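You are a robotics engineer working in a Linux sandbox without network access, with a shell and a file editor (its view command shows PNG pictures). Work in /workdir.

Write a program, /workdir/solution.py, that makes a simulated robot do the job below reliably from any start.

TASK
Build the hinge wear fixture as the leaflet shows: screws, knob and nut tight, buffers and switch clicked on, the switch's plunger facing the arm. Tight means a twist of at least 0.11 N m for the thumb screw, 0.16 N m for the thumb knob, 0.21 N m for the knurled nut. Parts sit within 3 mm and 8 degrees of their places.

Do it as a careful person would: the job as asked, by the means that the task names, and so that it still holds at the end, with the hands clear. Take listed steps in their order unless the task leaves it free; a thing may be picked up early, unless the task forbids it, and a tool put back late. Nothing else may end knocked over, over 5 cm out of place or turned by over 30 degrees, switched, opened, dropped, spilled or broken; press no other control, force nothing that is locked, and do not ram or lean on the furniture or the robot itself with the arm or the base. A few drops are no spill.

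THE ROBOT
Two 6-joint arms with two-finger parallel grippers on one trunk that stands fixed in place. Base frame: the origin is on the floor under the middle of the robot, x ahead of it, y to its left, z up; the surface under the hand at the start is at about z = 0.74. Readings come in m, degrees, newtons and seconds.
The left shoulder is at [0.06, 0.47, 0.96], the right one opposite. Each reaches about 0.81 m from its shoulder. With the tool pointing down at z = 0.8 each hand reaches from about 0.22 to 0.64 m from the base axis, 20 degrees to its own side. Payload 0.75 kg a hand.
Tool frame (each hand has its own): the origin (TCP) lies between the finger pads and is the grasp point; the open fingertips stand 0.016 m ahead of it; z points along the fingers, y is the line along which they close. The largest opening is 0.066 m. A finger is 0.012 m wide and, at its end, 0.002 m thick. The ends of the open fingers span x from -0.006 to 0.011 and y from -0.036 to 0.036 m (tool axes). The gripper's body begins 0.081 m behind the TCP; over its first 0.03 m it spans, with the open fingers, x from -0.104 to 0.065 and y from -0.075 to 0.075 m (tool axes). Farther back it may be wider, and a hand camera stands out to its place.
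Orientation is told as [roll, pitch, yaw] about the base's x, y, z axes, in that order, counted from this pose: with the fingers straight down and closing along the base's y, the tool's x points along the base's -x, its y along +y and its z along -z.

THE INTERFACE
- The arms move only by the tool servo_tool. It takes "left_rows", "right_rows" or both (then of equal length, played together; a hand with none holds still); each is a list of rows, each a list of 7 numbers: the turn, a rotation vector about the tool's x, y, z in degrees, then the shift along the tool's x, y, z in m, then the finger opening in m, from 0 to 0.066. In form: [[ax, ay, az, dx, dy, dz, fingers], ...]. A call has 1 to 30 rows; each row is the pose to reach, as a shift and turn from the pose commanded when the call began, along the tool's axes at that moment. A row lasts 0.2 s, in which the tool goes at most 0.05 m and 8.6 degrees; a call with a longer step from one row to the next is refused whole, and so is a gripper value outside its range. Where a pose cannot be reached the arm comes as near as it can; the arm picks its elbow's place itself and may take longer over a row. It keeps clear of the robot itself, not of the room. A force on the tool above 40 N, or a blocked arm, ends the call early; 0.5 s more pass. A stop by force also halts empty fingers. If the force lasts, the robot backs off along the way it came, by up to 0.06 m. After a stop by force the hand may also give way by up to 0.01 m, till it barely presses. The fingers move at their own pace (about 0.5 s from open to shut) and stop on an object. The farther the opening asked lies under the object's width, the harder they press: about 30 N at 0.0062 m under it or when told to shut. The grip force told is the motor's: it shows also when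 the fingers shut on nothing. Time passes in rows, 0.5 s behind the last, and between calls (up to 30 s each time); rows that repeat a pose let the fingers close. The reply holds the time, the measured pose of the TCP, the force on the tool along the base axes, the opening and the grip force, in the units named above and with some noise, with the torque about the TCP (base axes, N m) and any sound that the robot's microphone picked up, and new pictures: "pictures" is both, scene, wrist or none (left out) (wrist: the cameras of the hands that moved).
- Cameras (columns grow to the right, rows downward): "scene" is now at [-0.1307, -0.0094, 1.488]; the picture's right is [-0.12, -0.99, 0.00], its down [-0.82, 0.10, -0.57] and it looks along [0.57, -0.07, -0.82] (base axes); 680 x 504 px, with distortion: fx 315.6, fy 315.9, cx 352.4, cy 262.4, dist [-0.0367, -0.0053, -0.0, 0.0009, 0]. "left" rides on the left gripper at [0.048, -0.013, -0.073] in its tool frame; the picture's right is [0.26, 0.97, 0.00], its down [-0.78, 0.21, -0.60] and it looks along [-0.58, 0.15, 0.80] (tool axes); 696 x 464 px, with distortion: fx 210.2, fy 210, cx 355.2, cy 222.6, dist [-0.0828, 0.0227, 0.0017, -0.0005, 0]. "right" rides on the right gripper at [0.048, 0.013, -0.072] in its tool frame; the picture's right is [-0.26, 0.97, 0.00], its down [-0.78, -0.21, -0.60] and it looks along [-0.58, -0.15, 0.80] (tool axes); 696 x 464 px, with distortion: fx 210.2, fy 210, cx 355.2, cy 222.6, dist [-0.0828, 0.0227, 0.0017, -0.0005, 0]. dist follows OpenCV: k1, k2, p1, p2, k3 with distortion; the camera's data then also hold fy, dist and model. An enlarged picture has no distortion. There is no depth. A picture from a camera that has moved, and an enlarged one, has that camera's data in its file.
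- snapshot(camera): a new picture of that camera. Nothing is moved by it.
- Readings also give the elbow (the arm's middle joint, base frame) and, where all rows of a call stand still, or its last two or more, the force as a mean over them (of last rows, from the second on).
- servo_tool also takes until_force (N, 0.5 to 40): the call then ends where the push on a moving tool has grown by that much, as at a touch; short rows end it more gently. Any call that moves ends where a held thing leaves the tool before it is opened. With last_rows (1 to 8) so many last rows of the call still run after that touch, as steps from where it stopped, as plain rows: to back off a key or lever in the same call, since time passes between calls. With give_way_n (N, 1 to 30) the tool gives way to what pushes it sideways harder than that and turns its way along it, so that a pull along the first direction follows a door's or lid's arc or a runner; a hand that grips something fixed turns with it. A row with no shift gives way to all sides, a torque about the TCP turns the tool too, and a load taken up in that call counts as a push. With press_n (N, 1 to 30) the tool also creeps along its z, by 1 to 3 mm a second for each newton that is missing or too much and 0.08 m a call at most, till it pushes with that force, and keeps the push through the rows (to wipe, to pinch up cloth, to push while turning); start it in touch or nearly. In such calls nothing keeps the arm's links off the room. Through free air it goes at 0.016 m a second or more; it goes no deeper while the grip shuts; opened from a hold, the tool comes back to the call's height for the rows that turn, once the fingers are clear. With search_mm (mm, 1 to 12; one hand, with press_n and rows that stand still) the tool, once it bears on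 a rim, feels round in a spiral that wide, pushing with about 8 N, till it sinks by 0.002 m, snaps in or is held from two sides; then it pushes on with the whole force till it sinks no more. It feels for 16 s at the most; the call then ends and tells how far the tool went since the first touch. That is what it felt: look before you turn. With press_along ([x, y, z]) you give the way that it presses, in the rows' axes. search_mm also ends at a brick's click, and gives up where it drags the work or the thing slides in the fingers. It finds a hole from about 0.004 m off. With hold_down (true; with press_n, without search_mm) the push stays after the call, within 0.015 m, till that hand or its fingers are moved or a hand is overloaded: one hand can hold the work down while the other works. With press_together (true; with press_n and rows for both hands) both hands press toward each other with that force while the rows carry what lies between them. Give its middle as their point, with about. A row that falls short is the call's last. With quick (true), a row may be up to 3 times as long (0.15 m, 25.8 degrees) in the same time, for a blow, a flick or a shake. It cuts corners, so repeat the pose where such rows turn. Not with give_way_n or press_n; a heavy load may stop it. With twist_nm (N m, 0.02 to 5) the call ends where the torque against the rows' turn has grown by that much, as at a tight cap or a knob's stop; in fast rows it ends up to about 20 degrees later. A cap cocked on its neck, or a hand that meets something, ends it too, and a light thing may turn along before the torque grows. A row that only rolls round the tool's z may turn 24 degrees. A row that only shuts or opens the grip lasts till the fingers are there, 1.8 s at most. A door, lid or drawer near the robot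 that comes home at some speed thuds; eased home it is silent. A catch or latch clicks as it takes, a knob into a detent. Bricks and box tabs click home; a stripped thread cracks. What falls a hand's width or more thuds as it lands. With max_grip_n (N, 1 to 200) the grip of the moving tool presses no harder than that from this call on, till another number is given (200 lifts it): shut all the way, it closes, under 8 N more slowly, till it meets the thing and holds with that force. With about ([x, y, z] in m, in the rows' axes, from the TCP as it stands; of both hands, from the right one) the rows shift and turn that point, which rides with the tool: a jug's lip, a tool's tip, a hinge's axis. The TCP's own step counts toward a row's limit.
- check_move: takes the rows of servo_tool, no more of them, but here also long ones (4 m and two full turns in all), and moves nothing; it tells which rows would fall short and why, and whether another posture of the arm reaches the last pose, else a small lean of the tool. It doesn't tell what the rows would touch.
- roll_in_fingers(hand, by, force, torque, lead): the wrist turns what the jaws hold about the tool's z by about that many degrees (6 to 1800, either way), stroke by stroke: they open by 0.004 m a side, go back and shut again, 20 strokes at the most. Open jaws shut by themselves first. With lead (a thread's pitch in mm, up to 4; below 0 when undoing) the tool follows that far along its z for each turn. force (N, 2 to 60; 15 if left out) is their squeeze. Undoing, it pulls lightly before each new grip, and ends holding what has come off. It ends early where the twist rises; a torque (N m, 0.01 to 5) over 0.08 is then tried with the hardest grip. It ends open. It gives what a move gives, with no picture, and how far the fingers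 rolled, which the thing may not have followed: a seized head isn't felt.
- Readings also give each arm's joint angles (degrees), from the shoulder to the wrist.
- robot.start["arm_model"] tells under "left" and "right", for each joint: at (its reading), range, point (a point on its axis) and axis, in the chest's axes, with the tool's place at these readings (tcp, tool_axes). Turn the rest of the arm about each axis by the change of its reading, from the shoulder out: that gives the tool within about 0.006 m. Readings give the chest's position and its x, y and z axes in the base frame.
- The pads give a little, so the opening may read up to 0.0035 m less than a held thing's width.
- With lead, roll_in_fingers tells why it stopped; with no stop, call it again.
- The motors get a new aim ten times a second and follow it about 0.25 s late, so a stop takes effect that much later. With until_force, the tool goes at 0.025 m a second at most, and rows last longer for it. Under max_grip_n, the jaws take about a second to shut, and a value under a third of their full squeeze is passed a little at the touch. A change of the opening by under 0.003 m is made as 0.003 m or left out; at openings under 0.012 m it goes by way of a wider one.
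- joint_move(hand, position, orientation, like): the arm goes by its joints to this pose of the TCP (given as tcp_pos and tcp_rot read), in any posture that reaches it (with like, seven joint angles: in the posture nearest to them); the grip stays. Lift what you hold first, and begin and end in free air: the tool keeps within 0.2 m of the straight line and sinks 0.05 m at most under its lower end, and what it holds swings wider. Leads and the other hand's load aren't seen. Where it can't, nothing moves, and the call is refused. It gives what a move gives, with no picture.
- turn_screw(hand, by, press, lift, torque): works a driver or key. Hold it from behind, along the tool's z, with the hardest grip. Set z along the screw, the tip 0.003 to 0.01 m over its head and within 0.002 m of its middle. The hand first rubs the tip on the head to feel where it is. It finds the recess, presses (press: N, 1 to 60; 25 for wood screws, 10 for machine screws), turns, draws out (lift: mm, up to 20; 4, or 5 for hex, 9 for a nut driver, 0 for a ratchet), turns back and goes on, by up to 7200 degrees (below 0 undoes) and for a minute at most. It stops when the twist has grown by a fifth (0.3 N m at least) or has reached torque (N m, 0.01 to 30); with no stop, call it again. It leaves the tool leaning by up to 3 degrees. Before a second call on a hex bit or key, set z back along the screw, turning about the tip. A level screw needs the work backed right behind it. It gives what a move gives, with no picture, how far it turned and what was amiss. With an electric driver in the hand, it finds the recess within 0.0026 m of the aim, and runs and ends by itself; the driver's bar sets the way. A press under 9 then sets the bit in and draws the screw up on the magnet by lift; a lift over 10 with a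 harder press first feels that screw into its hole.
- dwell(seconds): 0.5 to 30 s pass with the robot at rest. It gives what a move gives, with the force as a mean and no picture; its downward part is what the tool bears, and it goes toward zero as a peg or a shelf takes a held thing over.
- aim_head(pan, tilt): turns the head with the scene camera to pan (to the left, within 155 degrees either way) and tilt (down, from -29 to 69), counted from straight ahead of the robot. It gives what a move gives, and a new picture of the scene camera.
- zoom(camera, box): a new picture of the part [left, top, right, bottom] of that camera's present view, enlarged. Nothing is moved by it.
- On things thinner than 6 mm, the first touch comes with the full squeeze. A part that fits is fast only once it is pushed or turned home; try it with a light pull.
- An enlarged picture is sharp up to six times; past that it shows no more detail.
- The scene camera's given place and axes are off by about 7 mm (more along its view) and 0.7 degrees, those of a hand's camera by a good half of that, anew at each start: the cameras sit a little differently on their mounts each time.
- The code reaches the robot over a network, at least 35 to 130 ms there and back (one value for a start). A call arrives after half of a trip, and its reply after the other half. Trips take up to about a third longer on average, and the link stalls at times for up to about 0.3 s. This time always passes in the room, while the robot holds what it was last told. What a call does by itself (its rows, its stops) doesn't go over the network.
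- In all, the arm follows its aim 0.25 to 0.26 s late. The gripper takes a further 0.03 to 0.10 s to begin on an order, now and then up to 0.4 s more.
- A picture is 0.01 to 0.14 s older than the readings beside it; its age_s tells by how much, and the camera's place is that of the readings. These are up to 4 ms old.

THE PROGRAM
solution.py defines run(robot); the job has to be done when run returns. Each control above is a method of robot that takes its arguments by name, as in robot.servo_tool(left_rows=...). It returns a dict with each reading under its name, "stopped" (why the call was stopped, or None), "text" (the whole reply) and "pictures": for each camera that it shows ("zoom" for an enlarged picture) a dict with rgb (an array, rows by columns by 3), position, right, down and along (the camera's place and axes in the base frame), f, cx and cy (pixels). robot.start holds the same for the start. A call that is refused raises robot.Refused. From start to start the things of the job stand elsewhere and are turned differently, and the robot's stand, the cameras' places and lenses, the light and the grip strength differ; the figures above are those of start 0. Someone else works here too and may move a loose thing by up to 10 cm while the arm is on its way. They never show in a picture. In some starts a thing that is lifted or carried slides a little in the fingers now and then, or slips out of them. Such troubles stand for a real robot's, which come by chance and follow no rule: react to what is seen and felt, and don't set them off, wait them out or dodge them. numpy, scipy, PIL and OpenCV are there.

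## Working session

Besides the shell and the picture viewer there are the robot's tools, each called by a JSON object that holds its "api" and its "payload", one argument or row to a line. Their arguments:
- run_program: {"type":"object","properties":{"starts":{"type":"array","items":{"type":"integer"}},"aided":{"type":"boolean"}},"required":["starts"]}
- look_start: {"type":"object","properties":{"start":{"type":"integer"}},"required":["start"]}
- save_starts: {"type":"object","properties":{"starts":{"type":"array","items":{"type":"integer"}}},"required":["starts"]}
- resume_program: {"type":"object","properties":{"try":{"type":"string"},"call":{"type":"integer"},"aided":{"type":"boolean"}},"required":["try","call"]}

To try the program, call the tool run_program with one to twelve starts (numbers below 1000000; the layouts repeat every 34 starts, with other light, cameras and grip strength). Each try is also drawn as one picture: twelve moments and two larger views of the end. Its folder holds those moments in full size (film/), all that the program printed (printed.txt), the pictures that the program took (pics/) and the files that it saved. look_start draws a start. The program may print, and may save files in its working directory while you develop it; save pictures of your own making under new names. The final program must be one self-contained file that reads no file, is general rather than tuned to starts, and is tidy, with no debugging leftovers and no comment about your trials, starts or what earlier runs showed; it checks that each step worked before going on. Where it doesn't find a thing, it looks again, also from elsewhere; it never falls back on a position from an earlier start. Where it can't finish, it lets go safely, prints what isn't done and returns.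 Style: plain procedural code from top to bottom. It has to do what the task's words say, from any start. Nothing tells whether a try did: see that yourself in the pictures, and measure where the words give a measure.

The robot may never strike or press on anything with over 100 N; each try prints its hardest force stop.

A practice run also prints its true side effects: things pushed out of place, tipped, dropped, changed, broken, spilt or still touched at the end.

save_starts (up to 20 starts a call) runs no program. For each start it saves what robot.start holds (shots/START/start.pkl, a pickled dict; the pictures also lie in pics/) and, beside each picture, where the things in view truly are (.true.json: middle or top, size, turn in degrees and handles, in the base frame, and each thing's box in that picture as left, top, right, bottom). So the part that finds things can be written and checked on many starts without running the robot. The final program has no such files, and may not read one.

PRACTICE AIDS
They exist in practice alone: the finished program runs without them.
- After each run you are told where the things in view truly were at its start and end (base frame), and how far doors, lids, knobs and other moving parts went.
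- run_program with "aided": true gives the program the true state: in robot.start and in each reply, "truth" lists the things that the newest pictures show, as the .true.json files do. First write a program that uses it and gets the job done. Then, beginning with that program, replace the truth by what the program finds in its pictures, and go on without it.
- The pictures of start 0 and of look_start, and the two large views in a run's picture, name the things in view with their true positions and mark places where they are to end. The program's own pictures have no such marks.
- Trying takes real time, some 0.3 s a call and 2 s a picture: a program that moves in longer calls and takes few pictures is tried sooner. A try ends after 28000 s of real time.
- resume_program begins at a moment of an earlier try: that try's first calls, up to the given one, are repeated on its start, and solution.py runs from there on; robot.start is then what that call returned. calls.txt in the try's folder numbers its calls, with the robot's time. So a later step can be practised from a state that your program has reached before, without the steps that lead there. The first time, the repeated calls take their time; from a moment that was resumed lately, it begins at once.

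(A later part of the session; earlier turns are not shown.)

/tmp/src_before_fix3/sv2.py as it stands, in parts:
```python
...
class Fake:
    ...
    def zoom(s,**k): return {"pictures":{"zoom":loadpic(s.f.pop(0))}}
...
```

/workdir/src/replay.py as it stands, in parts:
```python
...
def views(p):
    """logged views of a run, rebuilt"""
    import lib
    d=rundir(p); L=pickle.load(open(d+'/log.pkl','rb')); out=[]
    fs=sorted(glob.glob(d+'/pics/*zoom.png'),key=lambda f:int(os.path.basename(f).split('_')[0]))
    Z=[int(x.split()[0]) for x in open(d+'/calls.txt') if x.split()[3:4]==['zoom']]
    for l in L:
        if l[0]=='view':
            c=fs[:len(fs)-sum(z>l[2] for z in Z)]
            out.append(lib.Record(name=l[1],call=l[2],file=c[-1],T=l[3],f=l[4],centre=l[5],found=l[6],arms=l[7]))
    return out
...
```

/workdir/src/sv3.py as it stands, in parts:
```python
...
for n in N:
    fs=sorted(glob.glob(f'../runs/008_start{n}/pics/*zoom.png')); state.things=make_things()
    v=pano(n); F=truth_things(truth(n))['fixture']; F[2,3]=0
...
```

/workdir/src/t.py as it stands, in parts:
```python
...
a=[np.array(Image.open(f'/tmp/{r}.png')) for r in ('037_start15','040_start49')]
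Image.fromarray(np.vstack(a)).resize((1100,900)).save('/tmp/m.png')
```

{"api": "run_program", "payload": {
  "starts": [32,33,81,82,83,84,85,86,87,88,89,90]
}}

```text
start 32: the program ran to its end; ended at 1990 s after 1122 calls; force stops 0; side effects: none; picture: runs/052_start32/film.png
truly, at the start (base frame, m): hinge fixture middle [0.505, 0.05, 0.775], turned -90.0 degrees; pin bracket middle [0.52, 0.307, 0.782], turned -124.0 degrees; thrust washer middle [0.381, 0.456, 0.758], turned -91.0 degrees; thrust bearing middle [0.312, 0.341, 0.747], turned -45.0 degrees; door arm middle [0.349, -0.05, 0.772], turned -108.0 degrees; flanged bush middle [0.32, 0.278, 0.749], turned 110.0 degrees; spacer sleeve middle [0.658, 0.312, 0.75], turned -14.0 degrees; top washer middle [0.381, 0.396, 0.758], turned -91.0 degrees; black load disc middle [0.419, -0.273, 0.746], turned 37.0 degrees; silver load disc middle [0.332, -0.229, 0.746], turned -72.0 degrees; gold load disc middle [0.494, -0.371, 0.746], turned 100.0 degrees; thumb screw middle [0.632, 0.182, 0.749], turned 2.0 degrees; thumb screw middle [0.522, 0.415, 0.749], turned -119.0 degrees; thumb knob middle [0.442, 0.555, 0.748], turned -30.0 degrees; knurled nut middle [0.567, -0.188, 0.748], turned 78.0 degrees; count switch middle [0.514, -0.192, 0.753], turned 74.0 degrees
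truly, at the end (base frame, m): hinge fixture middle [0.403, 0.042, 0.775], turned -92.0 degrees; pin bracket middle [0.406, 0.139, 0.822], turned -92.0 degrees; thrust washer middle [0.405, 0.116, 0.787], turned -109.0 degrees; thrust bearing middle [0.406, 0.116, 0.796], turned 4.0 degrees; door arm middle [0.402, 0.033, 0.836], turned -92.0 degrees; flanged bush middle [0.405, 0.117, 0.824], turned -173.0 degrees; spacer sleeve middle [0.404, 0.117, 0.843], turned -16.0 degrees; top washer middle [0.381, 0.396, 0.758], turned -91.0 degrees; black load disc middle [0.419, -0.273, 0.746], turned 37.0 degrees; silver load disc middle [0.332, -0.229, 0.746], turned -72.0 degrees; gold load disc middle [0.494, -0.371, 0.746], turned 100.0 degrees; thumb screw middle [0.387, 0.165, 0.787], turned -154.0 degrees; thumb screw middle [0.427, 0.164, 0.787], turned 15.0 degrees; thumb knob middle [0.442, 0.555, 0.748], turned -30.0 degrees; knurled nut middle [0.567, -0.188, 0.748], turned 78.0 degrees; count switch middle [0.505, -0.23, 0.753], turned 91.0 degrees
Setback: the sleeve does not sit on its seat
Setback: the sleeve does not sit on its seat
Setback: the sleeve does not sit on its seat
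Setback: the sleeve does not sit on its seat
Setback: the sleeve does not sit on its seat
Setback: the sleeve does not sit on its seat
Setback: the sleeve does not sit on its seat
Not done: sleeve, top washer, knob, black disc, silver disc, gold disc, nut, switch, first buffer, second buffer

start 33: the program ran to its end; ended at 2366 s after 1306 calls; force stops 0; side effects: none; picture: runs/052_start33/film.png
truly, at the start (base frame, m): hinge fixture middle [0.505, 0.0, 0.775], turned -90.0 degrees; pin bracket middle [0.54, 0.397, 0.782], turned 176.0 degrees; thrust washer middle [0.378, 0.38, 0.758], turned -91.0 degrees; thrust bearing middle [0.546, 0.258, 0.747], turned 13.0 degrees; door arm middle [0.345, -0.005, 0.772], turned -90.0 degrees; flanged bush middle [0.316, 0.245, 0.749], turned 42.0 degrees; spacer sleeve middle [0.305, 0.395, 0.75], turned -152.0 degrees; top washer middle [0.376, 0.32, 0.758], turned -91.0 degrees; black load disc middle [0.317, -0.17, 0.746], turned -88.0 degrees; silver load disc middle [0.337, -0.322, 0.746], turned -45.0 degrees; gold load disc middle [0.595, -0.286, 0.746], turned -50.0 degrees; thumb screw middle [0.479, 0.464, 0.749], turned 69.0 degrees; thumb screw middle [0.506, 0.205, 0.749], turned 94.0 degrees; thumb knob middle [0.293, -0.01, 0.748], turned 96.0 degrees; knurled nut middle [0.518, -0.42, 0.748], turned 3.0 degrees; count switch middle [0.459, -0.226, 0.753], turned 156.0 degrees
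truly, at the end (base frame, m): hinge fixture middle [0.431, 0.001, 0.775], turned -91.0 degrees; pin bracket middle [0.432, 0.098, 0.822], turned -91.0 degrees; thrust washer middle [0.432, 0.075, 0.787], turned -158.0 degrees; thrust bearing middle [0.432, 0.075, 0.796], turned -62.0 degrees; door arm middle [0.43, -0.011, 0.836], turned -92.0 degrees; flanged bush middle [0.432, 0.075, 0.814], turned 160.0 degrees; spacer sleeve middle [0.432, 0.075, 0.833], turned 130.0 degrees; top washer middle [0.431, 0.075, 0.845], turned -64.0 degrees; black load disc middle [0.428, -0.085, 0.821], turned 136.0 degrees; silver load disc middle [0.428, -0.086, 0.833], turned -122.0 degrees; gold load disc middle [0.429, -0.085, 0.845], turned -34.0 degrees; thumb screw middle [0.413, 0.124, 0.787], turned -154.0 degrees; thumb screw middle [0.453, 0.123, 0.787], turned 72.0 degrees; thumb knob middle [0.431, 0.076, 0.856], turned 163.0 degrees; knurled nut middle [0.428, -0.085, 0.859], turned 95.0 degrees; count switch middle [0.477, -0.02, 0.8], turned -91.0 degrees

start 81: the program ran to its end; ended at 2405 s after 1293 calls; force stops 0; side effects: none; picture: runs/052_start81/film.png
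truly, at the start (base frame, m): hinge fixture middle [0.605, -0.05, 0.775], turned -90.0 degrees; pin bracket middle [0.706, 0.181, 0.782], turned -4.0 degrees; thrust washer middle [0.444, 0.352, 0.758], turned -84.0 degrees; thrust bearing middle [0.507, 0.266, 0.755], turned 63.0 degrees; door arm middle [0.436, -0.051, 0.772], turned 101.0 degrees; flanged bush middle [0.476, 0.089, 0.749], turned 69.0 degrees; spacer sleeve middle [0.579, 0.166, 0.75], turned -141.0 degrees; top washer middle [0.45, 0.293, 0.758], turned -84.0 degrees; black load disc middle [0.528, -0.276, 0.746], turned -37.0 degrees; silver load disc middle [0.612, -0.386, 0.746], turned -120.0 degrees; gold load disc middle [0.692, -0.323, 0.746], turned 77.0 degrees; thumb screw middle [0.655, 0.292, 0.749], turned -113.0 degrees; thumb screw middle [0.386, 0.187, 0.749], turned -107.0 degrees; thumb knob middle [0.528, 0.368, 0.751], turned -18.0 degrees; knurled nut middle [0.571, -0.457, 0.748], turned 46.0 degrees; count switch middle [0.408, -0.203, 0.753], turned 55.0 degrees
truly, at the end (base frame, m): hinge fixture middle [0.451, -0.029, 0.775], turned -92.0 degrees; pin bracket middle [0.454, 0.068, 0.822], turned -92.0 degrees; thrust washer middle [0.454, 0.047, 0.787], turned 110.0 degrees; thrust bearing middle [0.453, 0.047, 0.796], turned -131.0 degrees; door arm middle [0.451, -0.04, 0.836], turned -93.0 degrees; flanged bush middle [0.454, 0.046, 0.814], turned -160.0 degrees; spacer sleeve middle [0.454, 0.046, 0.833], turned -115.0 degrees; top washer middle [0.454, 0.046, 0.845], turned -88.0 degrees; black load disc middle [0.448, -0.115, 0.821], turned 65.0 degrees; silver load disc middle [0.448, -0.114, 0.833], turned -62.0 degrees; gold load disc middle [0.448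, -0.114, 0.845], turned 73.0 degrees; thumb screw middle [0.475, 0.093, 0.787], turned 72.0 degrees; thumb screw middle [0.435, 0.095, 0.787], turned -176.0 degrees; thumb knob middle [0.453, 0.046, 0.856], turned -99.0 degrees; knurled nut middle [0.448, -0.114, 0.859], turned -36.0 degrees; count switch middle [0.497, -0.05, 0.8], turned -92.0 degrees

start 82: the program ran to its end; ended at 2459 s after 1338 calls; force stops 0; side effects: none; picture: runs/052_start82/film.png
truly, at the start (base frame, m): hinge fixture middle [0.501, 0.076, 0.775], turned 92.0 degrees; pin bracket middle [0.583, 0.321, 0.782], turned -59.0 degrees; thrust washer middle [0.328, 0.491, 0.758], turned -89.0 degrees; thrust bearing middle [0.327, 0.589, 0.747], turned -155.0 degrees; door arm middle [0.339, 0.125, 0.772], turned -85.0 degrees; flanged bush middle [0.523, 0.413, 0.749], turned 63.0 degrees; spacer sleeve middle [0.456, 0.442, 0.75], turned -42.0 degrees; top washer middle [0.329, 0.431, 0.758], turned -89.0 degrees; black load disc middle [0.375, -0.219, 0.746], turned -176.0 degrees; silver load disc middle [0.56, -0.136, 0.746], turned 129.0 degrees; gold load disc middle [0.301, -0.269, 0.746], turned -130.0 degrees; thumb screw middle [0.28, 0.17, 0.749], turned -165.0 degrees; thumb screw middle [0.455, 0.279, 0.749], turned -63.0 degrees; thumb knob middle [0.548, 0.47, 0.748], turned 130.0 degrees; knurled nut middle [0.432, -0.342, 0.748], turned 142.0 degrees; count switch middle [0.359, -0.088, 0.753], turned -165.0 degrees
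truly, at the end (base frame, m): hinge fixture middle [0.399, 0.081, 0.775], turned 94.0 degrees; pin bracket middle [0.406, -0.015, 0.822], turned 94.0 degrees; thrust washer middle [0.405, 0.007, 0.787], turned 82.0 degrees; thrust bearing middle [0.404, 0.006, 0.796], turned 178.0 degrees; door arm middle [0.398, 0.093, 0.836], turned 94.0 degrees; flanged bush middle [0.404, 0.007, 0.814], turned 113.0 degrees; spacer sleeve middle [0.404, 0.007, 0.833], turned -67.0 degrees; top washer middle [0.404, 0.007, 0.845], turned -22.0 degrees; black load disc middle [0.393, 0.168, 0.821], turned -52.0 degrees; silver load disc middle [0.392, 0.168, 0.833], turned -137.0 degrees; gold load disc middle [0.392, 0.168, 0.845], turned 156.0 degrees; thumb screw middle [0.428, -0.04, 0.787], turned -176.0 degrees; thumb screw middle [0.388, -0.043, 0.787], turned -174.0 degrees; thumb knob middle [0.404, 0.007, 0.856], turned 102.0 degrees; knurled nut middle [0.393, 0.168, 0.859], turned -150.0 degrees; count switch middle [0.351, 0.098, 0.8], turned 94.0 degrees

start 83: the program ran to its end; ended at 2324 s after 1271 calls; force stops 0; side effects: none; picture: runs/052_start83/film.png
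truly, at the start (base frame, m): hinge fixture middle [0.455, -0.05, 0.775], turned -90.0 degrees; pin bracket middle [0.481, 0.18, 0.782], turned -161.0 degrees; thrust washer middle [0.308, 0.35, 0.758], turned -94.0 degrees; thrust bearing middle [0.365, 0.212, 0.755], turned 83.0 degrees; door arm middle [0.268, 0.013, 0.772], turned -83.0 degrees; flanged bush middle [0.387, 0.47, 0.749], turned 94.0 degrees; spacer sleeve middle [0.579, 0.158, 0.75], turned 48.0 degrees; top washer middle [0.303, 0.29, 0.758], turned -94.0 degrees; black load disc middle [0.41, -0.32, 0.746], turned 96.0 degrees; silver load disc middle [0.417, -0.603, 0.746], turned -166.0 degrees; gold load disc middle [0.673, -0.398, 0.746], turned 67.0 degrees; thumb screw middle [0.489, 0.322, 0.749], turned -99.0 degrees; thumb screw middle [0.233, 0.195, 0.749], turned 30.0 degrees; thumb knob middle [0.56, 0.301, 0.748], turned -24.0 degrees; knurled nut middle [0.339, -0.506, 0.748], turned -76.0 degrees; count switch middle [0.299, -0.302, 0.753], turned -102.0 degrees
truly, at the end (base frame, m): hinge fixture middle [0.411, -0.035, 0.775], turned -91.0 degrees; pin bracket middle [0.413, 0.062, 0.822], turned -92.0 degrees; thrust washer middle [0.413, 0.04, 0.787], turned -140.0 degrees; thrust bearing middle [0.413, 0.039, 0.796], turned 127.0 degrees; door arm middle [0.411, -0.045, 0.836], turned -92.0 degrees; flanged bush middle [0.413, 0.04, 0.814], turned 20.0 degrees; spacer sleeve middle [0.413, 0.04, 0.833], turned -74.0 degrees; top washer middle [0.413, 0.04, 0.845], turned -78.0 degrees; black load disc middle [0.408, -0.119, 0.821], turned 80.0 degrees; silver load disc middle [0.408, -0.119, 0.833], turned 149.0 degrees; gold load disc middle [0.408, -0.119, 0.845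], turned -145.0 degrees; thumb screw middle [0.394, 0.089, 0.787], turned -32.0 degrees; thumb screw middle [0.434, 0.088, 0.787], turned 38.0 degrees; thumb knob middle [0.413, 0.04, 0.856], turned 113.0 degrees; knurled nut middle [0.408, -0.12, 0.859], turned -78.0 degrees; count switch middle [0.457, -0.056, 0.8], turned -91.0 degrees
Setback: the bracket does not sit on its seat

start 84: the program ran to its end; ended at 2255 s after 1243 calls; force stops 0; side effects: none; picture: runs/052_start84/film.png
truly, at the start (base frame, m): hinge fixture middle [0.505, 0.05, 0.775], turned -90.0 degrees; pin bracket middle [0.6, 0.334, 0.782], turned 99.0 degrees; thrust washer middle [0.37, 0.445, 0.758], turned -90.0 degrees; thrust bearing middle [0.514, 0.538, 0.747], turned -86.0 degrees; door arm middle [0.344, 0.009, 0.772], turned -122.0 degrees; flanged bush middle [0.544, 0.248, 0.749], turned 0.0 degrees; spacer sleeve middle [0.312, 0.383, 0.75], turned 71.0 degrees; top washer middle [0.37, 0.385, 0.758], turned -90.0 degrees; black load disc middle [0.434, -0.25, 0.746], turned 36.0 degrees; silver load disc middle [0.608, -0.433, 0.746], turned 6.0 degrees; gold load disc middle [0.354, -0.161, 0.746], turned 34.0 degrees; thumb screw middle [0.407, 0.208, 0.749], turned 77.0 degrees; thumb screw middle [0.387, 0.132, 0.749], turned -80.0 degrees; thumb knob middle [0.508, 0.377, 0.748], turned 145.0 degrees; knurled nut middle [0.622, -0.026, 0.748], turned -56.0 degrees; count switch middle [0.636, -0.169, 0.753], turned -98.0 degrees
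truly, at the end (base frame, m): hinge fixture middle [0.398, 0.038, 0.775], turned -92.0 degrees; pin bracket middle [0.402, 0.135, 0.822], turned -92.0 degrees; thrust washer middle [0.402, 0.113, 0.787], turned -108.0 degrees; thrust bearing middle [0.402, 0.114, 0.796], turned -134.0 degrees; door arm middle [0.398, 0.027, 0.836], turned -93.0 degrees; flanged bush middle [0.402, 0.113, 0.814], turned 19.0 degrees; spacer sleeve middle [0.402, 0.113, 0.833], turned -107.0 degrees; top washer middle [0.402, 0.113, 0.845], turned -37.0 degrees; black load disc middle [0.394, -0.048, 0.821], turned 1.0 degrees; silver load disc middle [0.394, -0.047, 0.833], turned 48.0 degrees; gold load disc middle [0.394, -0.047, 0.845], turned 75.0 degrees; thumb screw middle [0.424, 0.16, 0.787], turned -16.0 degrees; thumb screw middle [0.384, 0.162, 0.787], turned -51.0 degrees; thumb knob middle [0.402, 0.113, 0.856], turned 115.0 degrees; knurled nut middle [0.394, -0.048, 0.859], turned -147.0 degrees; count switch middle [0.445, 0.016, 0.8], turned -93.0 degrees

start 85: the program ran to its end; ended at 2303 s after 1263 calls; force stops 0; side effects: none; picture: runs/052_start85/film.png
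truly, at the start (base frame, m): hinge fixture middle [0.505, 0.05, 0.775], turned -90.0 degrees; pin bracket middle [0.5, 0.322, 0.782], turned 110.0 degrees; thrust washer middle [0.333, 0.468, 0.758], turned -96.0 degrees; thrust bearing middle [0.361, 0.2, 0.747], turned 83.0 degrees; door arm middle [0.389, 0.015, 0.772], turned -89.0 degrees; flanged bush middle [0.648, 0.17, 0.749], turned 168.0 degrees; spacer sleeve middle [0.327, 0.253, 0.748], turned -12.0 degrees; top washer middle [0.326, 0.408, 0.758], turned -96.0 degrees; black load disc middle [0.518, -0.173, 0.746], turned 100.0 degrees; silver load disc middle [0.634, 0.05, 0.746], turned -133.0 degrees; gold load disc middle [0.344, -0.474, 0.746], turned 148.0 degrees; thumb screw middle [0.608, 0.124, 0.749], turned -177.0 degrees; thumb screw middle [0.621, 0.328, 0.749], turned -66.0 degrees; thumb knob middle [0.415, 0.437, 0.751], turned 68.0 degrees; knurled nut middle [0.49, -0.291, 0.748], turned -19.0 degrees; count switch middle [0.398, -0.144, 0.753], turned -96.0 degrees
truly, at the end (base frame, m): hinge fixture middle [0.402, 0.041, 0.775], turned -92.0 degrees; pin bracket middle [0.405, 0.137, 0.822], turned -92.0 degrees; thrust washer middle [0.405, 0.115, 0.787], turned 158.0 degrees; thrust bearing middle [0.405, 0.115, 0.796], turned -115.0 degrees; door arm middle [0.401, 0.03, 0.836], turned -92.0 degrees; flanged bush middle [0.405, 0.115, 0.814], turned 108.0 degrees; spacer sleeve middle [0.405, 0.115, 0.833], turned 95.0 degrees; top washer middle [0.405, 0.115, 0.845], turned -158.0 degrees; black load disc middle [0.399, -0.044, 0.821], turned 142.0 degrees; silver load disc middle [0.399, -0.045, 0.833], turned 179.0 degrees; gold load disc middle [0.399, -0.044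, 0.845], turned 129.0 degrees; thumb screw middle [0.426, 0.163, 0.787], turned 17.0 degrees; thumb screw middle [0.386, 0.164, 0.787], turned 177.0 degrees; thumb knob middle [0.404, 0.115, 0.856], turned -36.0 degrees; knurled nut middle [0.399, -0.045, 0.859], turned -54.0 degrees; count switch middle [0.449, 0.019, 0.8], turned -92.0 degrees

start 86: the program ran to its end; ended at 2469 s after 1333 calls; force stops 0; side effects: none; picture: runs/052_start86/film.png
truly, at the start (base frame, m): hinge fixture middle [0.562, 0.057, 0.775], turned -78.0 degrees; pin bracket middle [0.464, 0.284, 0.782], turned -25.0 degrees; thrust washer middle [0.362, 0.552, 0.758], turned -91.0 degrees; thrust bearing middle [0.324, 0.241, 0.747], turned -35.0 degrees; door arm middle [0.337, 0.061, 0.772], turned 83.0 degrees; flanged bush middle [0.402, 0.63, 0.749], turned 60.0 degrees; spacer sleeve middle [0.372, 0.272, 0.75], turned -134.0 degrees; top washer middle [0.361, 0.492, 0.758], turned -91.0 degrees; black load disc middle [0.552, -0.408, 0.746], turned 177.0 degrees; silver load disc middle [0.603, -0.159, 0.746], turned 90.0 degrees; gold load disc middle [0.672, -0.269, 0.746], turned 3.0 degrees; thumb screw middle [0.428, 0.564, 0.757], turned 78.0 degrees; thumb screw middle [0.615, 0.386, 0.749], turned -55.0 degrees; thumb knob middle [0.685, 0.321, 0.748], turned 146.0 degrees; knurled nut middle [0.404, -0.074, 0.748], turned -156.0 degrees; count switch middle [0.355, -0.174, 0.753], turned 27.0 degrees
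truly, at the end (base frame, m): hinge fixture middle [0.417, 0.052, 0.775], turned -92.0 degrees; pin bracket middle [0.419, 0.149, 0.822], turned -92.0 degrees; thrust washer middle [0.419, 0.127, 0.787], turned -108.0 degrees; thrust bearing middle [0.419, 0.128, 0.796], turned 38.0 degrees; door arm middle [0.416, 0.041, 0.836], turned -92.0 degrees; flanged bush middle [0.419, 0.127, 0.814], turned -175.0 degrees; spacer sleeve middle [0.419, 0.127, 0.833], turned -106.0 degrees; top washer middle [0.419, 0.127, 0.845], turned -95.0 degrees; black load disc middle [0.414, -0.034, 0.821], turned 176.0 degrees; silver load disc middle [0.413, -0.034, 0.833], turned 43.0 degrees; gold load disc middle [0.413, -0.034, 0.845], turned 31.0 degrees; thumb screw middle [0.4, 0.176, 0.787], turned -7.0 degrees; thumb screw middle [0.44, 0.175, 0.787], turned 47.0 degrees; thumb knob middle [0.418, 0.127, 0.856], turned 180.0 degrees; knurled nut middle [0.413, -0.033, 0.859], turned 173.0 degrees; count switch middle [0.463, 0.031, 0.8], turned -92.0 degrees
Setback: the black disc is not where it was

start 87: the program ran to its end; ended at 2700 s after 1563 calls; force stops 0; side effects: none; picture: runs/052_start87/film.png
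truly, at the start (base frame, m): hinge fixture middle [0.568, 0.022, 0.775], turned 102.0 degrees; pin bracket middle [0.582, 0.425, 0.782], turned 90.0 degrees; thrust washer middle [0.422, 0.434, 0.758], turned -87.0 degrees; thrust bearing middle [0.358, 0.3, 0.747], turned 172.0 degrees; door arm middle [0.421, 0.064, 0.772], turned -93.0 degrees; flanged bush middle [0.697, 0.238, 0.749], turned 1.0 degrees; spacer sleeve middle [0.497, 0.503, 0.75], turned 51.0 degrees; top washer middle [0.425, 0.374, 0.758], turned -87.0 degrees; black load disc middle [0.546, -0.295, 0.746], turned 5.0 degrees; silver load disc middle [0.427, -0.274, 0.746], turned 58.0 degrees; gold load disc middle [0.646, -0.307, 0.746], turned 142.0 degrees; thumb screw middle [0.434, 0.493, 0.749], turned 3.0 degrees; thumb screw middle [0.345, 0.066, 0.749], turned -19.0 degrees; thumb knob middle [0.551, 0.257, 0.748], turned -61.0 degrees; knurled nut middle [0.504, -0.21, 0.748], turned 135.0 degrees; count switch middle [0.411, -0.146, 0.753], turned 155.0 degrees
truly, at the end (base frame, m): hinge fixture middle [0.41, 0.012, 0.775], turned 92.0 degrees; pin bracket middle [0.413, -0.085, 0.822], turned 92.0 degrees; thrust washer middle [0.413, -0.063, 0.787], turned 65.0 degrees; thrust bearing middle [0.413, -0.062, 0.796], turned -139.0 degrees; door arm middle [0.409, 0.023, 0.836], turned 91.0 degrees; flanged bush middle [0.411, -0.062, 0.814], turned -21.0 degrees; spacer sleeve middle [0.412, -0.063, 0.833], turned 116.0 degrees; top washer middle [0.411, -0.063, 0.845], turned 87.0 degrees; black load disc middle [0.406, 0.098, 0.821], turned 157.0 degrees; silver load disc middle [0.406, 0.098, 0.833], turned 0.0 degrees; gold load disc middle [0.407, 0.098, 0.845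], turned -111.0 degrees; thumb screw middle [0.435, -0.11, 0.787], turned -96.0 degrees; thumb screw middle [0.395, -0.112, 0.787], turned -54.0 degrees; thumb knob middle [0.412, -0.063, 0.856], turned -33.0 degrees; knurled nut middle [0.407, 0.098, 0.859], turned 47.0 degrees; count switch middle [0.362, 0.03, 0.8], turned 92.0 degrees
Setback: the second buffer is not where it was

start 88: the program ran to its end; ended at 2483 s after 1357 calls; force stops 0; side effects: none; picture: runs/052_start88/film.png
truly, at the start (base frame, m): hinge fixture middle [0.505, 0.05, 0.775], turned -90.0 degrees; pin bracket middle [0.564, 0.43, 0.782], turned -56.0 degrees; thrust washer middle [0.396, 0.422, 0.758], turned -93.0 degrees; thrust bearing middle [0.38, 0.517, 0.747], turned -99.0 degrees; door arm middle [0.619, 0.21, 0.772], turned -86.0 degrees; flanged bush middle [0.396, 0.098, 0.749], turned -165.0 degrees; spacer sleeve middle [0.383, 0.148, 0.75], turned 5.0 degrees; top washer middle [0.392, 0.362, 0.758], turned -93.0 degrees; black load disc middle [0.443, -0.19, 0.746], turned -159.0 degrees; silver load disc middle [0.537, -0.271, 0.746], turned -122.0 degrees; gold load disc middle [0.621, -0.132, 0.746], turned -80.0 degrees; thumb screw middle [0.285, 0.358, 0.749], turned 169.0 degrees; thumb screw middle [0.285, -0.005, 0.749], turned 92.0 degrees; thumb knob middle [0.386, 0.015, 0.748], turned 58.0 degrees; knurled nut middle [0.311, -0.306, 0.748], turned 35.0 degrees; count switch middle [0.495, -0.391, 0.753], turned 99.0 degrees
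truly, at the end (base frame, m): hinge fixture middle [0.4, 0.043, 0.775], turned -92.0 degrees; pin bracket middle [0.403, 0.14, 0.822], turned -91.0 degrees; thrust washer middle [0.402, 0.118, 0.787], turned -50.0 degrees; thrust bearing middle [0.402, 0.118, 0.796], turned -159.0 degrees; door arm middle [0.4, 0.032, 0.836], turned -92.0 degrees; flanged bush middle [0.403, 0.118, 0.814], turned -160.0 degrees; spacer sleeve middle [0.402, 0.118, 0.833], turned -115.0 degrees; top washer middle [0.402, 0.118, 0.845], turned 145.0 degrees; black load disc middle [0.397, -0.044, 0.821], turned -116.0 degrees; silver load disc middle [0.397, -0.043, 0.833], turned -124.0 degrees; gold load disc middle [0.397, -0.043, 0.845], turned -96.0 degrees; thumb screw middle [0.383, 0.167, 0.787], turned 150.0 degrees; thumb screw middle [0.423, 0.165, 0.787], turned -73.0 degrees; thumb knob middle [0.402, 0.118, 0.856], turned 80.0 degrees; knurled nut middle [0.397, -0.043, 0.859], turned -68.0 degrees; count switch middle [0.447, 0.022, 0.8], turned -92.0 degrees
Setback: the door arm sits badly in the fingers

start 89: the program ran to its end; ended at 2714 s after 1450 calls; force stops 0; side effects: none; picture: runs/052_start89/film.png
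truly, at the start (base frame, m): hinge fixture middle [0.578, -0.046, 0.775], turned -102.0 degrees; pin bracket middle [0.383, 0.003, 0.782], turned 13.0 degrees; thrust washer middle [0.42, 0.345, 0.758], turned -90.0 degrees; thrust bearing middle [0.353, 0.167, 0.747], turned 178.0 degrees; door arm middle [0.403, -0.169, 0.772], turned -73.0 degrees; flanged bush middle [0.56, 0.341, 0.749], turned 23.0 degrees; spacer sleeve middle [0.428, 0.403, 0.75], turned -120.0 degrees; top washer middle [0.42, 0.285, 0.758], turned -90.0 degrees; black load disc middle [0.62, -0.336, 0.746], turned -60.0 degrees; silver load disc middle [0.453, -0.327, 0.746], turned -50.0 degrees; gold load disc middle [0.485, -0.517, 0.746], turned -152.0 degrees; thumb screw middle [0.554, 0.232, 0.749], turned -180.0 degrees; thumb screw middle [0.397, 0.085, 0.749], turned -28.0 degrees; thumb knob middle [0.355, 0.248, 0.748], turned 125.0 degrees; knurled nut middle [0.728, -0.397, 0.748], turned -168.0 degrees; count switch middle [0.474, -0.423, 0.753], turned 29.0 degrees
truly, at the end (base frame, m): hinge fixture middle [0.412, -0.044, 0.775], turned -93.0 degrees; pin bracket middle [0.417, 0.053, 0.822], turned -93.0 degrees; thrust washer middle [0.416, 0.03, 0.787], turned -19.0 degrees; thrust bearing middle [0.415, 0.031, 0.796], turned -79.0 degrees; door arm middle [0.412, -0.055, 0.836], turned -94.0 degrees; flanged bush middle [0.416, 0.031, 0.814], turned 109.0 degrees; spacer sleeve middle [0.416, 0.031, 0.833], turned -64.0 degrees; top washer middle [0.416, 0.031, 0.845], turned -19.0 degrees; black load disc middle [0.407, -0.131, 0.821], turned 9.0 degrees; silver load disc middle [0.407, -0.131, 0.833], turned -125.0 degrees; gold load disc middle [0.407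, -0.131, 0.845], turned -5.0 degrees; thumb screw middle [0.399, 0.08, 0.787], turned -42.0 degrees; thumb screw middle [0.439, 0.078, 0.787], turned 28.0 degrees; thumb knob middle [0.416, 0.031, 0.856], turned 142.0 degrees; knurled nut middle [0.407, -0.13, 0.859], turned 131.0 degrees; count switch middle [0.458, -0.066, 0.8], turned -93.0 degrees
Setback: the bracket is not where it was

start 90: the program ran to its end; ended at 2452 s after 1364 calls; force stops 0; side effects: none; picture: runs/052_start90/film.png
truly, at the start (base frame, m): hinge fixture middle [0.505, 0.05, 0.775], turned -90.0 degrees; pin bracket middle [0.551, 0.36, 0.782], turned -101.0 degrees; thrust washer middle [0.387, 0.446, 0.758], turned -91.0 degrees; thrust bearing middle [0.535, 0.508, 0.747], turned -145.0 degrees; door arm middle [0.367, -0.02, 0.772], turned -92.0 degrees; flanged bush middle [0.303, 0.293, 0.749], turned 97.0 degrees; spacer sleeve middle [0.313, 0.248, 0.75], turned -31.0 degrees; top washer middle [0.386, 0.386, 0.758], turned -91.0 degrees; black load disc middle [0.566, -0.272, 0.746], turned 1.0 degrees; silver load disc middle [0.456, -0.151, 0.746], turned -84.0 degrees; gold load disc middle [0.442, -0.28, 0.746], turned -92.0 degrees; thumb screw middle [0.37, 0.183, 0.749], turned 39.0 degrees; thumb screw middle [0.304, 0.039, 0.749], turned 83.0 degrees; thumb knob middle [0.506, 0.266, 0.748], turned -93.0 degrees; knurled nut middle [0.629, -0.057, 0.748], turned 135.0 degrees; count switch middle [0.566, -0.434, 0.753], turned 33.0 degrees
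truly, at the end (base frame, m): hinge fixture middle [0.4, 0.043, 0.775], turned -92.0 degrees; pin bracket middle [0.404, 0.14, 0.822], turned -92.0 degrees; thrust washer middle [0.403, 0.118, 0.787], turned -20.0 degrees; thrust bearing middle [0.403, 0.118, 0.796], turned -27.0 degrees; door arm middle [0.4, 0.032, 0.836], turned -93.0 degrees; flanged bush middle [0.403, 0.118, 0.814], turned 65.0 degrees; spacer sleeve middle [0.403, 0.118, 0.833], turned 88.0 degrees; top washer middle [0.403, 0.118, 0.845], turned -20.0 degrees; black load disc middle [0.396, -0.043, 0.821], turned -108.0 degrees; silver load disc middle [0.396, -0.043, 0.833], turned -49.0 degrees; gold load disc middle [0.396, -0.043, 0.845], turned -94.0 degrees; thumb screw middle [0.385, 0.167, 0.787], turned -45.0 degrees; thumb screw middle [0.425, 0.165, 0.787], turned -49.0 degrees; thumb knob middle [0.403, 0.118, 0.856], turned -151.0 degrees; knurled nut middle [0.396, -0.043, 0.859], turned -175.0 degrees; count switch middle [0.446, 0.021, 0.8], turned -92.0 degrees
Setback: the silver disc is not where it was
```

```bash
cd /workdir/runs/052_start32; ls; ls pics | wc -l; head -3 calls.txt | cut -c1-200; grep -n "aim_head" calls.txt | cut -c1-80; ls pics/*zoom.png | tail -190 | xargs -n1 basename | head -3
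```

```text
calls.txt
film
film.png
pics
printed.txt
solution.py
536
1 0.8 s joint_move
2 4.8 s servo_tool
3 5.6 s joint_move
5:5 9.8 s aim_head
69:69 195.2 s aim_head
122:122 298.4 s aim_head
170:170 391.4 s aim_head
818:818 1522.0 s aim_head
874:874 1607.1 s aim_head
923:923 1683.5 s aim_head
974:974 1761.1 s aim_head
1023:1023 1834.0 s aim_head
1074:1074 1915.0 s aim_head
1080_zoom.png
1081_zoom.png
1082_zoom.pngxargs: basename: terminated by signal 13
```

View /workdir/runs/052_start32/film.png

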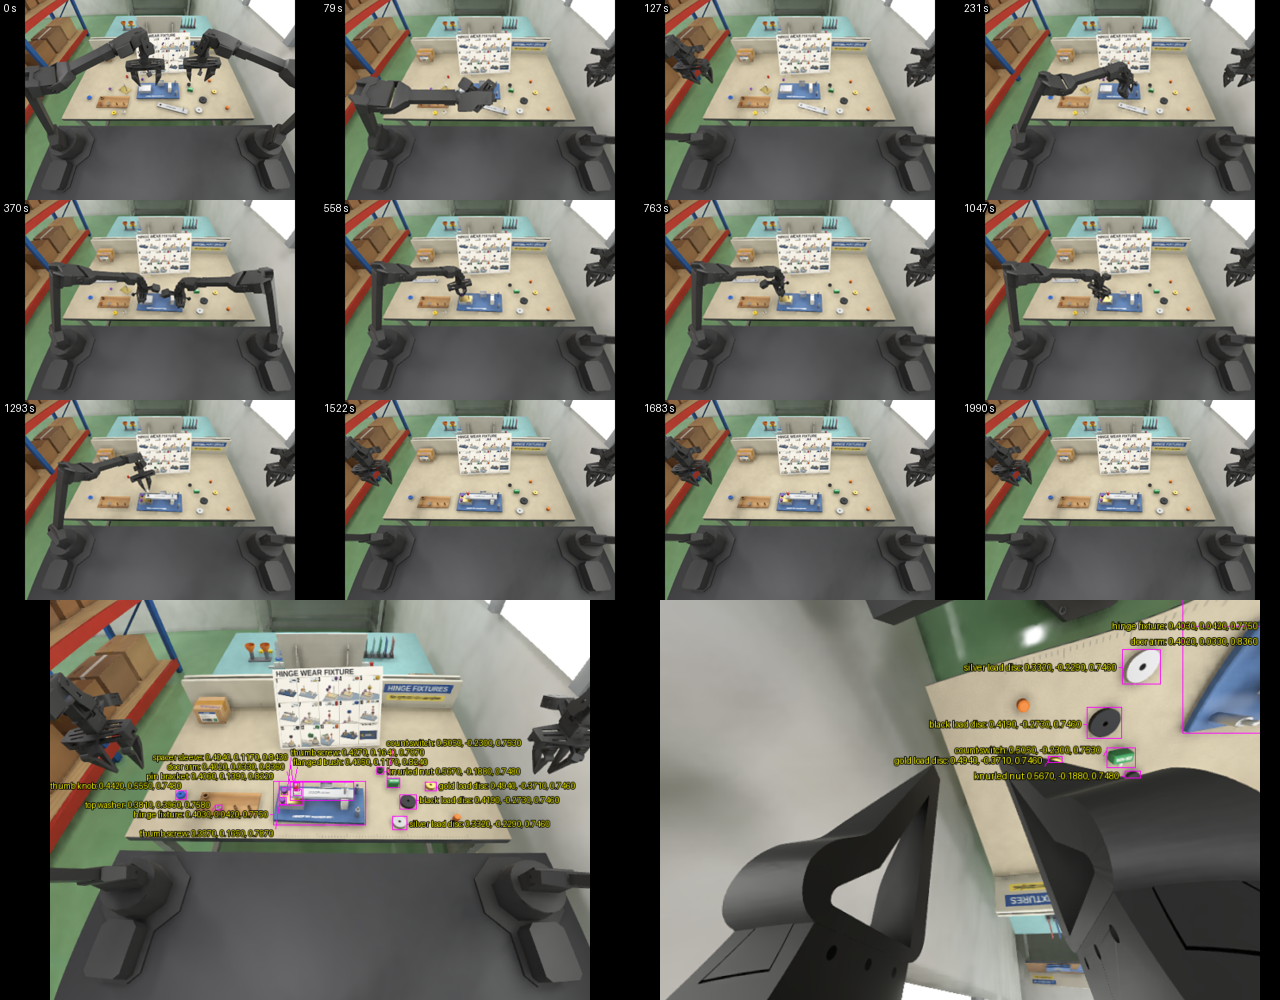

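```bash
cd /workdir/runs/052_start32; cat > /workdir/zv.py <<'E'
"""zv.py RUN from to [cols scale] : the zoom pictures between two calls, labelled with their calls"""
import sys,glob,os,cv2,numpy as np
run,a,b=sys.argv[1],int(sys.argv[2]),int(sys.argv[3]); cols=int(sys.argv[4]) if len(sys.argv)>4 else 5; sc=float(sys.argv[5]) if len(sys.argv)>5 else 0.38
d='/workdir/runs/'+run
fs=sorted(glob.glob(d+'/pics/*zoom.png'),key=lambda f:int(os.path.basename(f).split('_')[0]))
Z=[int(x.split()[0]) for x in open(d+'/calls.txt') if x.split()[3:4]==['zoom']]
ims=[]
for z,f in zip(Z[::-1],fs[::-1]):
    if a<=z<=b:
        im=cv2.resize(cv2.imread(f),(int(696*sc),int(464*sc)),interpolation=cv2.INTER_AREA); cv2.putText(im,str(z),(3,16),0,0.55,(255,0,255),2); ims.insert(0,im)
while len(ims)%cols: ims.append(0*ims[0])
cv2.imwrite('/tmp/m.png',np.vstack([np.hstack(ims[i:i+cols]) for i in range(0,len(ims),cols)])); print(len(ims))
E
python /workdir/zv.py 052_start32 690 817 6 0.34; sed -n 690,820p calls.txt | awk '{printf "%s:%s:%s ",$1,$2,substr($4,1,2)}'
```

```text
24
690:1328.5:zo 691:1329.3:zo 692:1331.4:se 693:1333.1:se 694:1334.5:se 695:1336.5:se 696:1337.6:se 697:1338.8:se 698:1339.9:se 699:1341.5:se 700:1343.7:se 701:1345.4:se 702:1347.6:se 703:1349.2:se 704:1351.1:se 705:1352.7:se 706:1354.7:se 707:1356.2:se 708:1358.4:se 709:1360.2:se 710:1362.3:se 711:1364.1:se 712:1366.3:se 713:1367.8:se 714:1369.6:se 715:1371.4:se 716:1373.4:se 717:1373.5:zo 718:1373.7:zo 719:1374.6:zo 720:1378.6:se 721:1380.4:se 722:1381.8:se 723:1383.7:se 724:1384.9:se 725:1386.0:se 726:1387.2:se 727:1388.6:se 728:1389.7:se 729:1391.5:se 730:1393.7:se 731:1394.8:se 732:1396.0:se 733:1397.2:se 734:1398.3:se 735:1399.3:se 736:1400.6:se 737:1403.1:se 738:1404.5:se 739:1404.5:zo 740:1405.4:zo 741:1412.9:se 742:1413.6:jo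 743:1413.7:zo 744:1415.1:se 745:1415.2:zo 746:1416.6:se 747:1418.3:se 748:1419.7:se 749:1421.8:se 750:1421.9:zo 751:1429.2:se 752:1430.0:se 753:1430.7:jo 754:1432.1:se 755:1432.2:zo 756:1432.2:zo 757:1433.2:zo 758:1435.1:se 759:1436.2:se 760:1437.6:se 761:1439.6:se 762:1440.9:se 763:1442.9:se 764:1444.0:se 765:1445.2:se 766:1446.4:se 767:1447.5:se 768:1448.7:se 769:1450.3:se 770:1452.4:se 771:1454.2:se 772:1456.3:se 773:1457.9:se 774:1460.1:se 775:1461.2:se 776:1462.6:se 777:1464.5:se 778:1465.9:se 779:1466.0:zo 780:1466.7:zo 781:1470.8:se 782:1471.5:jo 783:1471.6:zo 784:1473.0:se 785:1475.4:se 786:1476.7:se 787:1478.7:se 788:1480.0:se 789:1481.0:se 790:1482.2:se 791:1483.3:se 792:1484.5:se 793:1485.5:se 794:1486.4:se 795:1487.4:se 796:1488.3:se 797:1489.3:se 798:1491.8:se 799:1493.4:se 800:1493.4:zo 801:1494.1:zo 802:1501.3:se 803:1502.1:se 804:1502.9:jo 805:1504.0:se 806:1504.1:zo 807:1505.0:zo 808:1509.5:se 809:1510.2:jo 810:1511.4:se 811:1511.5:zo 812:1511.6:zo 813:1512.8:se 814:1514.0:se 815:1515.9:se 816:1520.2:se 817:1521.0:jo 818:1522.0:ai 819:1522.1:zo 820:1522.2:zo 
```

View /tmp/m.png

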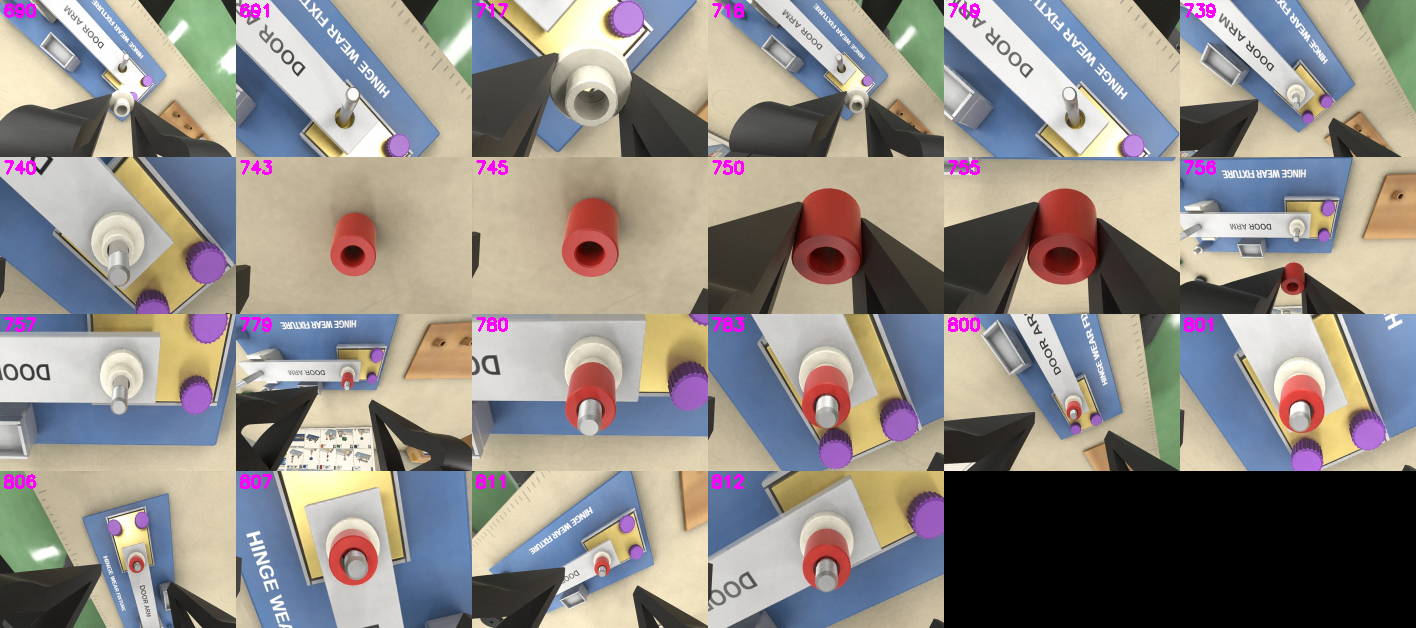

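```bash
cd /workdir/runs/052_start32; python /workdir/zv.py 052_start32 640 690 4 0.5; sed -n 640,692p calls.txt | awk '{printf "%s:%s:%s ",$1,$2,substr($4,1,2)}'
```

```text
8
640:1247.9:se 641:1249.0:se 642:1250.8:se 643:1253.0:se 644:1254.7:se 645:1256.9:se 646:1258.7:se 647:1260.8:se 648:1262.6:se 649:1264.7:se 650:1266.3:se 651:1268.3:se 652:1269.8:se 653:1271.8:se 654:1273.6:se 655:1275.7:se 656:1277.1:se 657:1278.9:se 658:1280.6:se 659:1282.6:se 660:1282.7:zo 661:1282.9:zo 662:1283.8:zo 663:1285.7:se 664:1287.4:se 665:1288.8:se 666:1290.8:se 667:1291.9:se 668:1293.1:se 669:1294.3:se 670:1295.6:se 671:1297.4:se 672:1299.6:se 673:1301.1:se 674:1303.3:se 675:1304.8:se 676:1306.8:se 677:1308.4:se 678:1310.3:se 679:1311.9:se 680:1313.9:se 681:1315.4:se 682:1317.4:se 683:1319.0:se 684:1320.7:se 685:1322.3:se 686:1324.3:se 687:1326.0:se 688:1328.2:se 689:1328.3:zo 690:1328.5:zo 691:1329.3:zo 692:1331.4:se 
```

View /tmp/m.png

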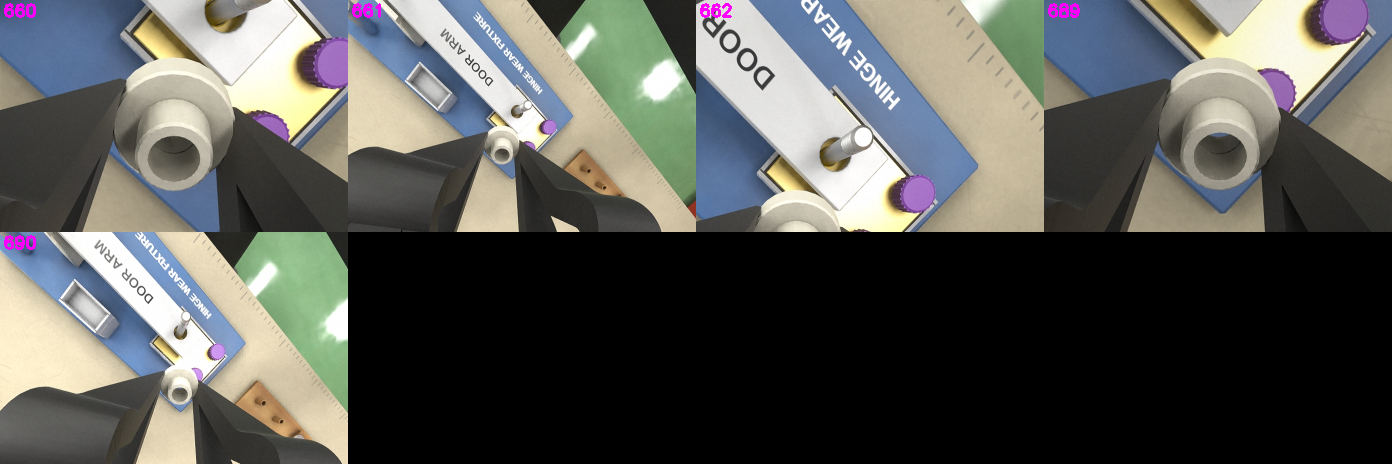

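```bash
cd /workdir/runs/052_start32; python /workdir/zv.py 052_start32 585 640 4 0.5; sed -n 585,640p calls.txt | awk '{printf "%s:%s:%s ",$1,$2,substr($4,1,2)}'
```

```text
16
585:1158.4:zo 586:1165.6:se 587:1171.0:se 588:1171.7:jo 589:1172.7:se 590:1172.7:zo 591:1172.8:zo 592:1173.0:zo 593:1174.6:se 594:1175.6:se 595:1176.7:se 596:1178.5:se 597:1180.1:se 598:1181.2:se 599:1182.4:se 600:1183.6:se 601:1184.7:se 602:1186.1:se 603:1187.2:se 604:1188.4:se 605:1189.4:se 606:1190.3:se 607:1191.7:se 608:1193.7:se 609:1195.0:se 610:1195.1:zo 611:1195.9:zo 612:1207.4:se 613:1210.5:se 614:1211.3:jo 615:1211.3:zo 616:1216.1:se 617:1216.9:jo 618:1216.9:zo 619:1218.4:se 620:1218.4:zo 621:1219.9:se 622:1221.4:se 623:1222.6:se 624:1224.2:se 625:1225.5:se 626:1227.5:se 627:1227.5:zo 628:1231.9:se 629:1232.7:jo 630:1234.0:se 631:1234.1:zo 632:1234.3:zo 633:1235.2:zo 634:1239.6:se 635:1241.0:se 636:1242.4:se 637:1244.3:se 638:1245.5:se 639:1246.7:se 640:1247.9:se 
```

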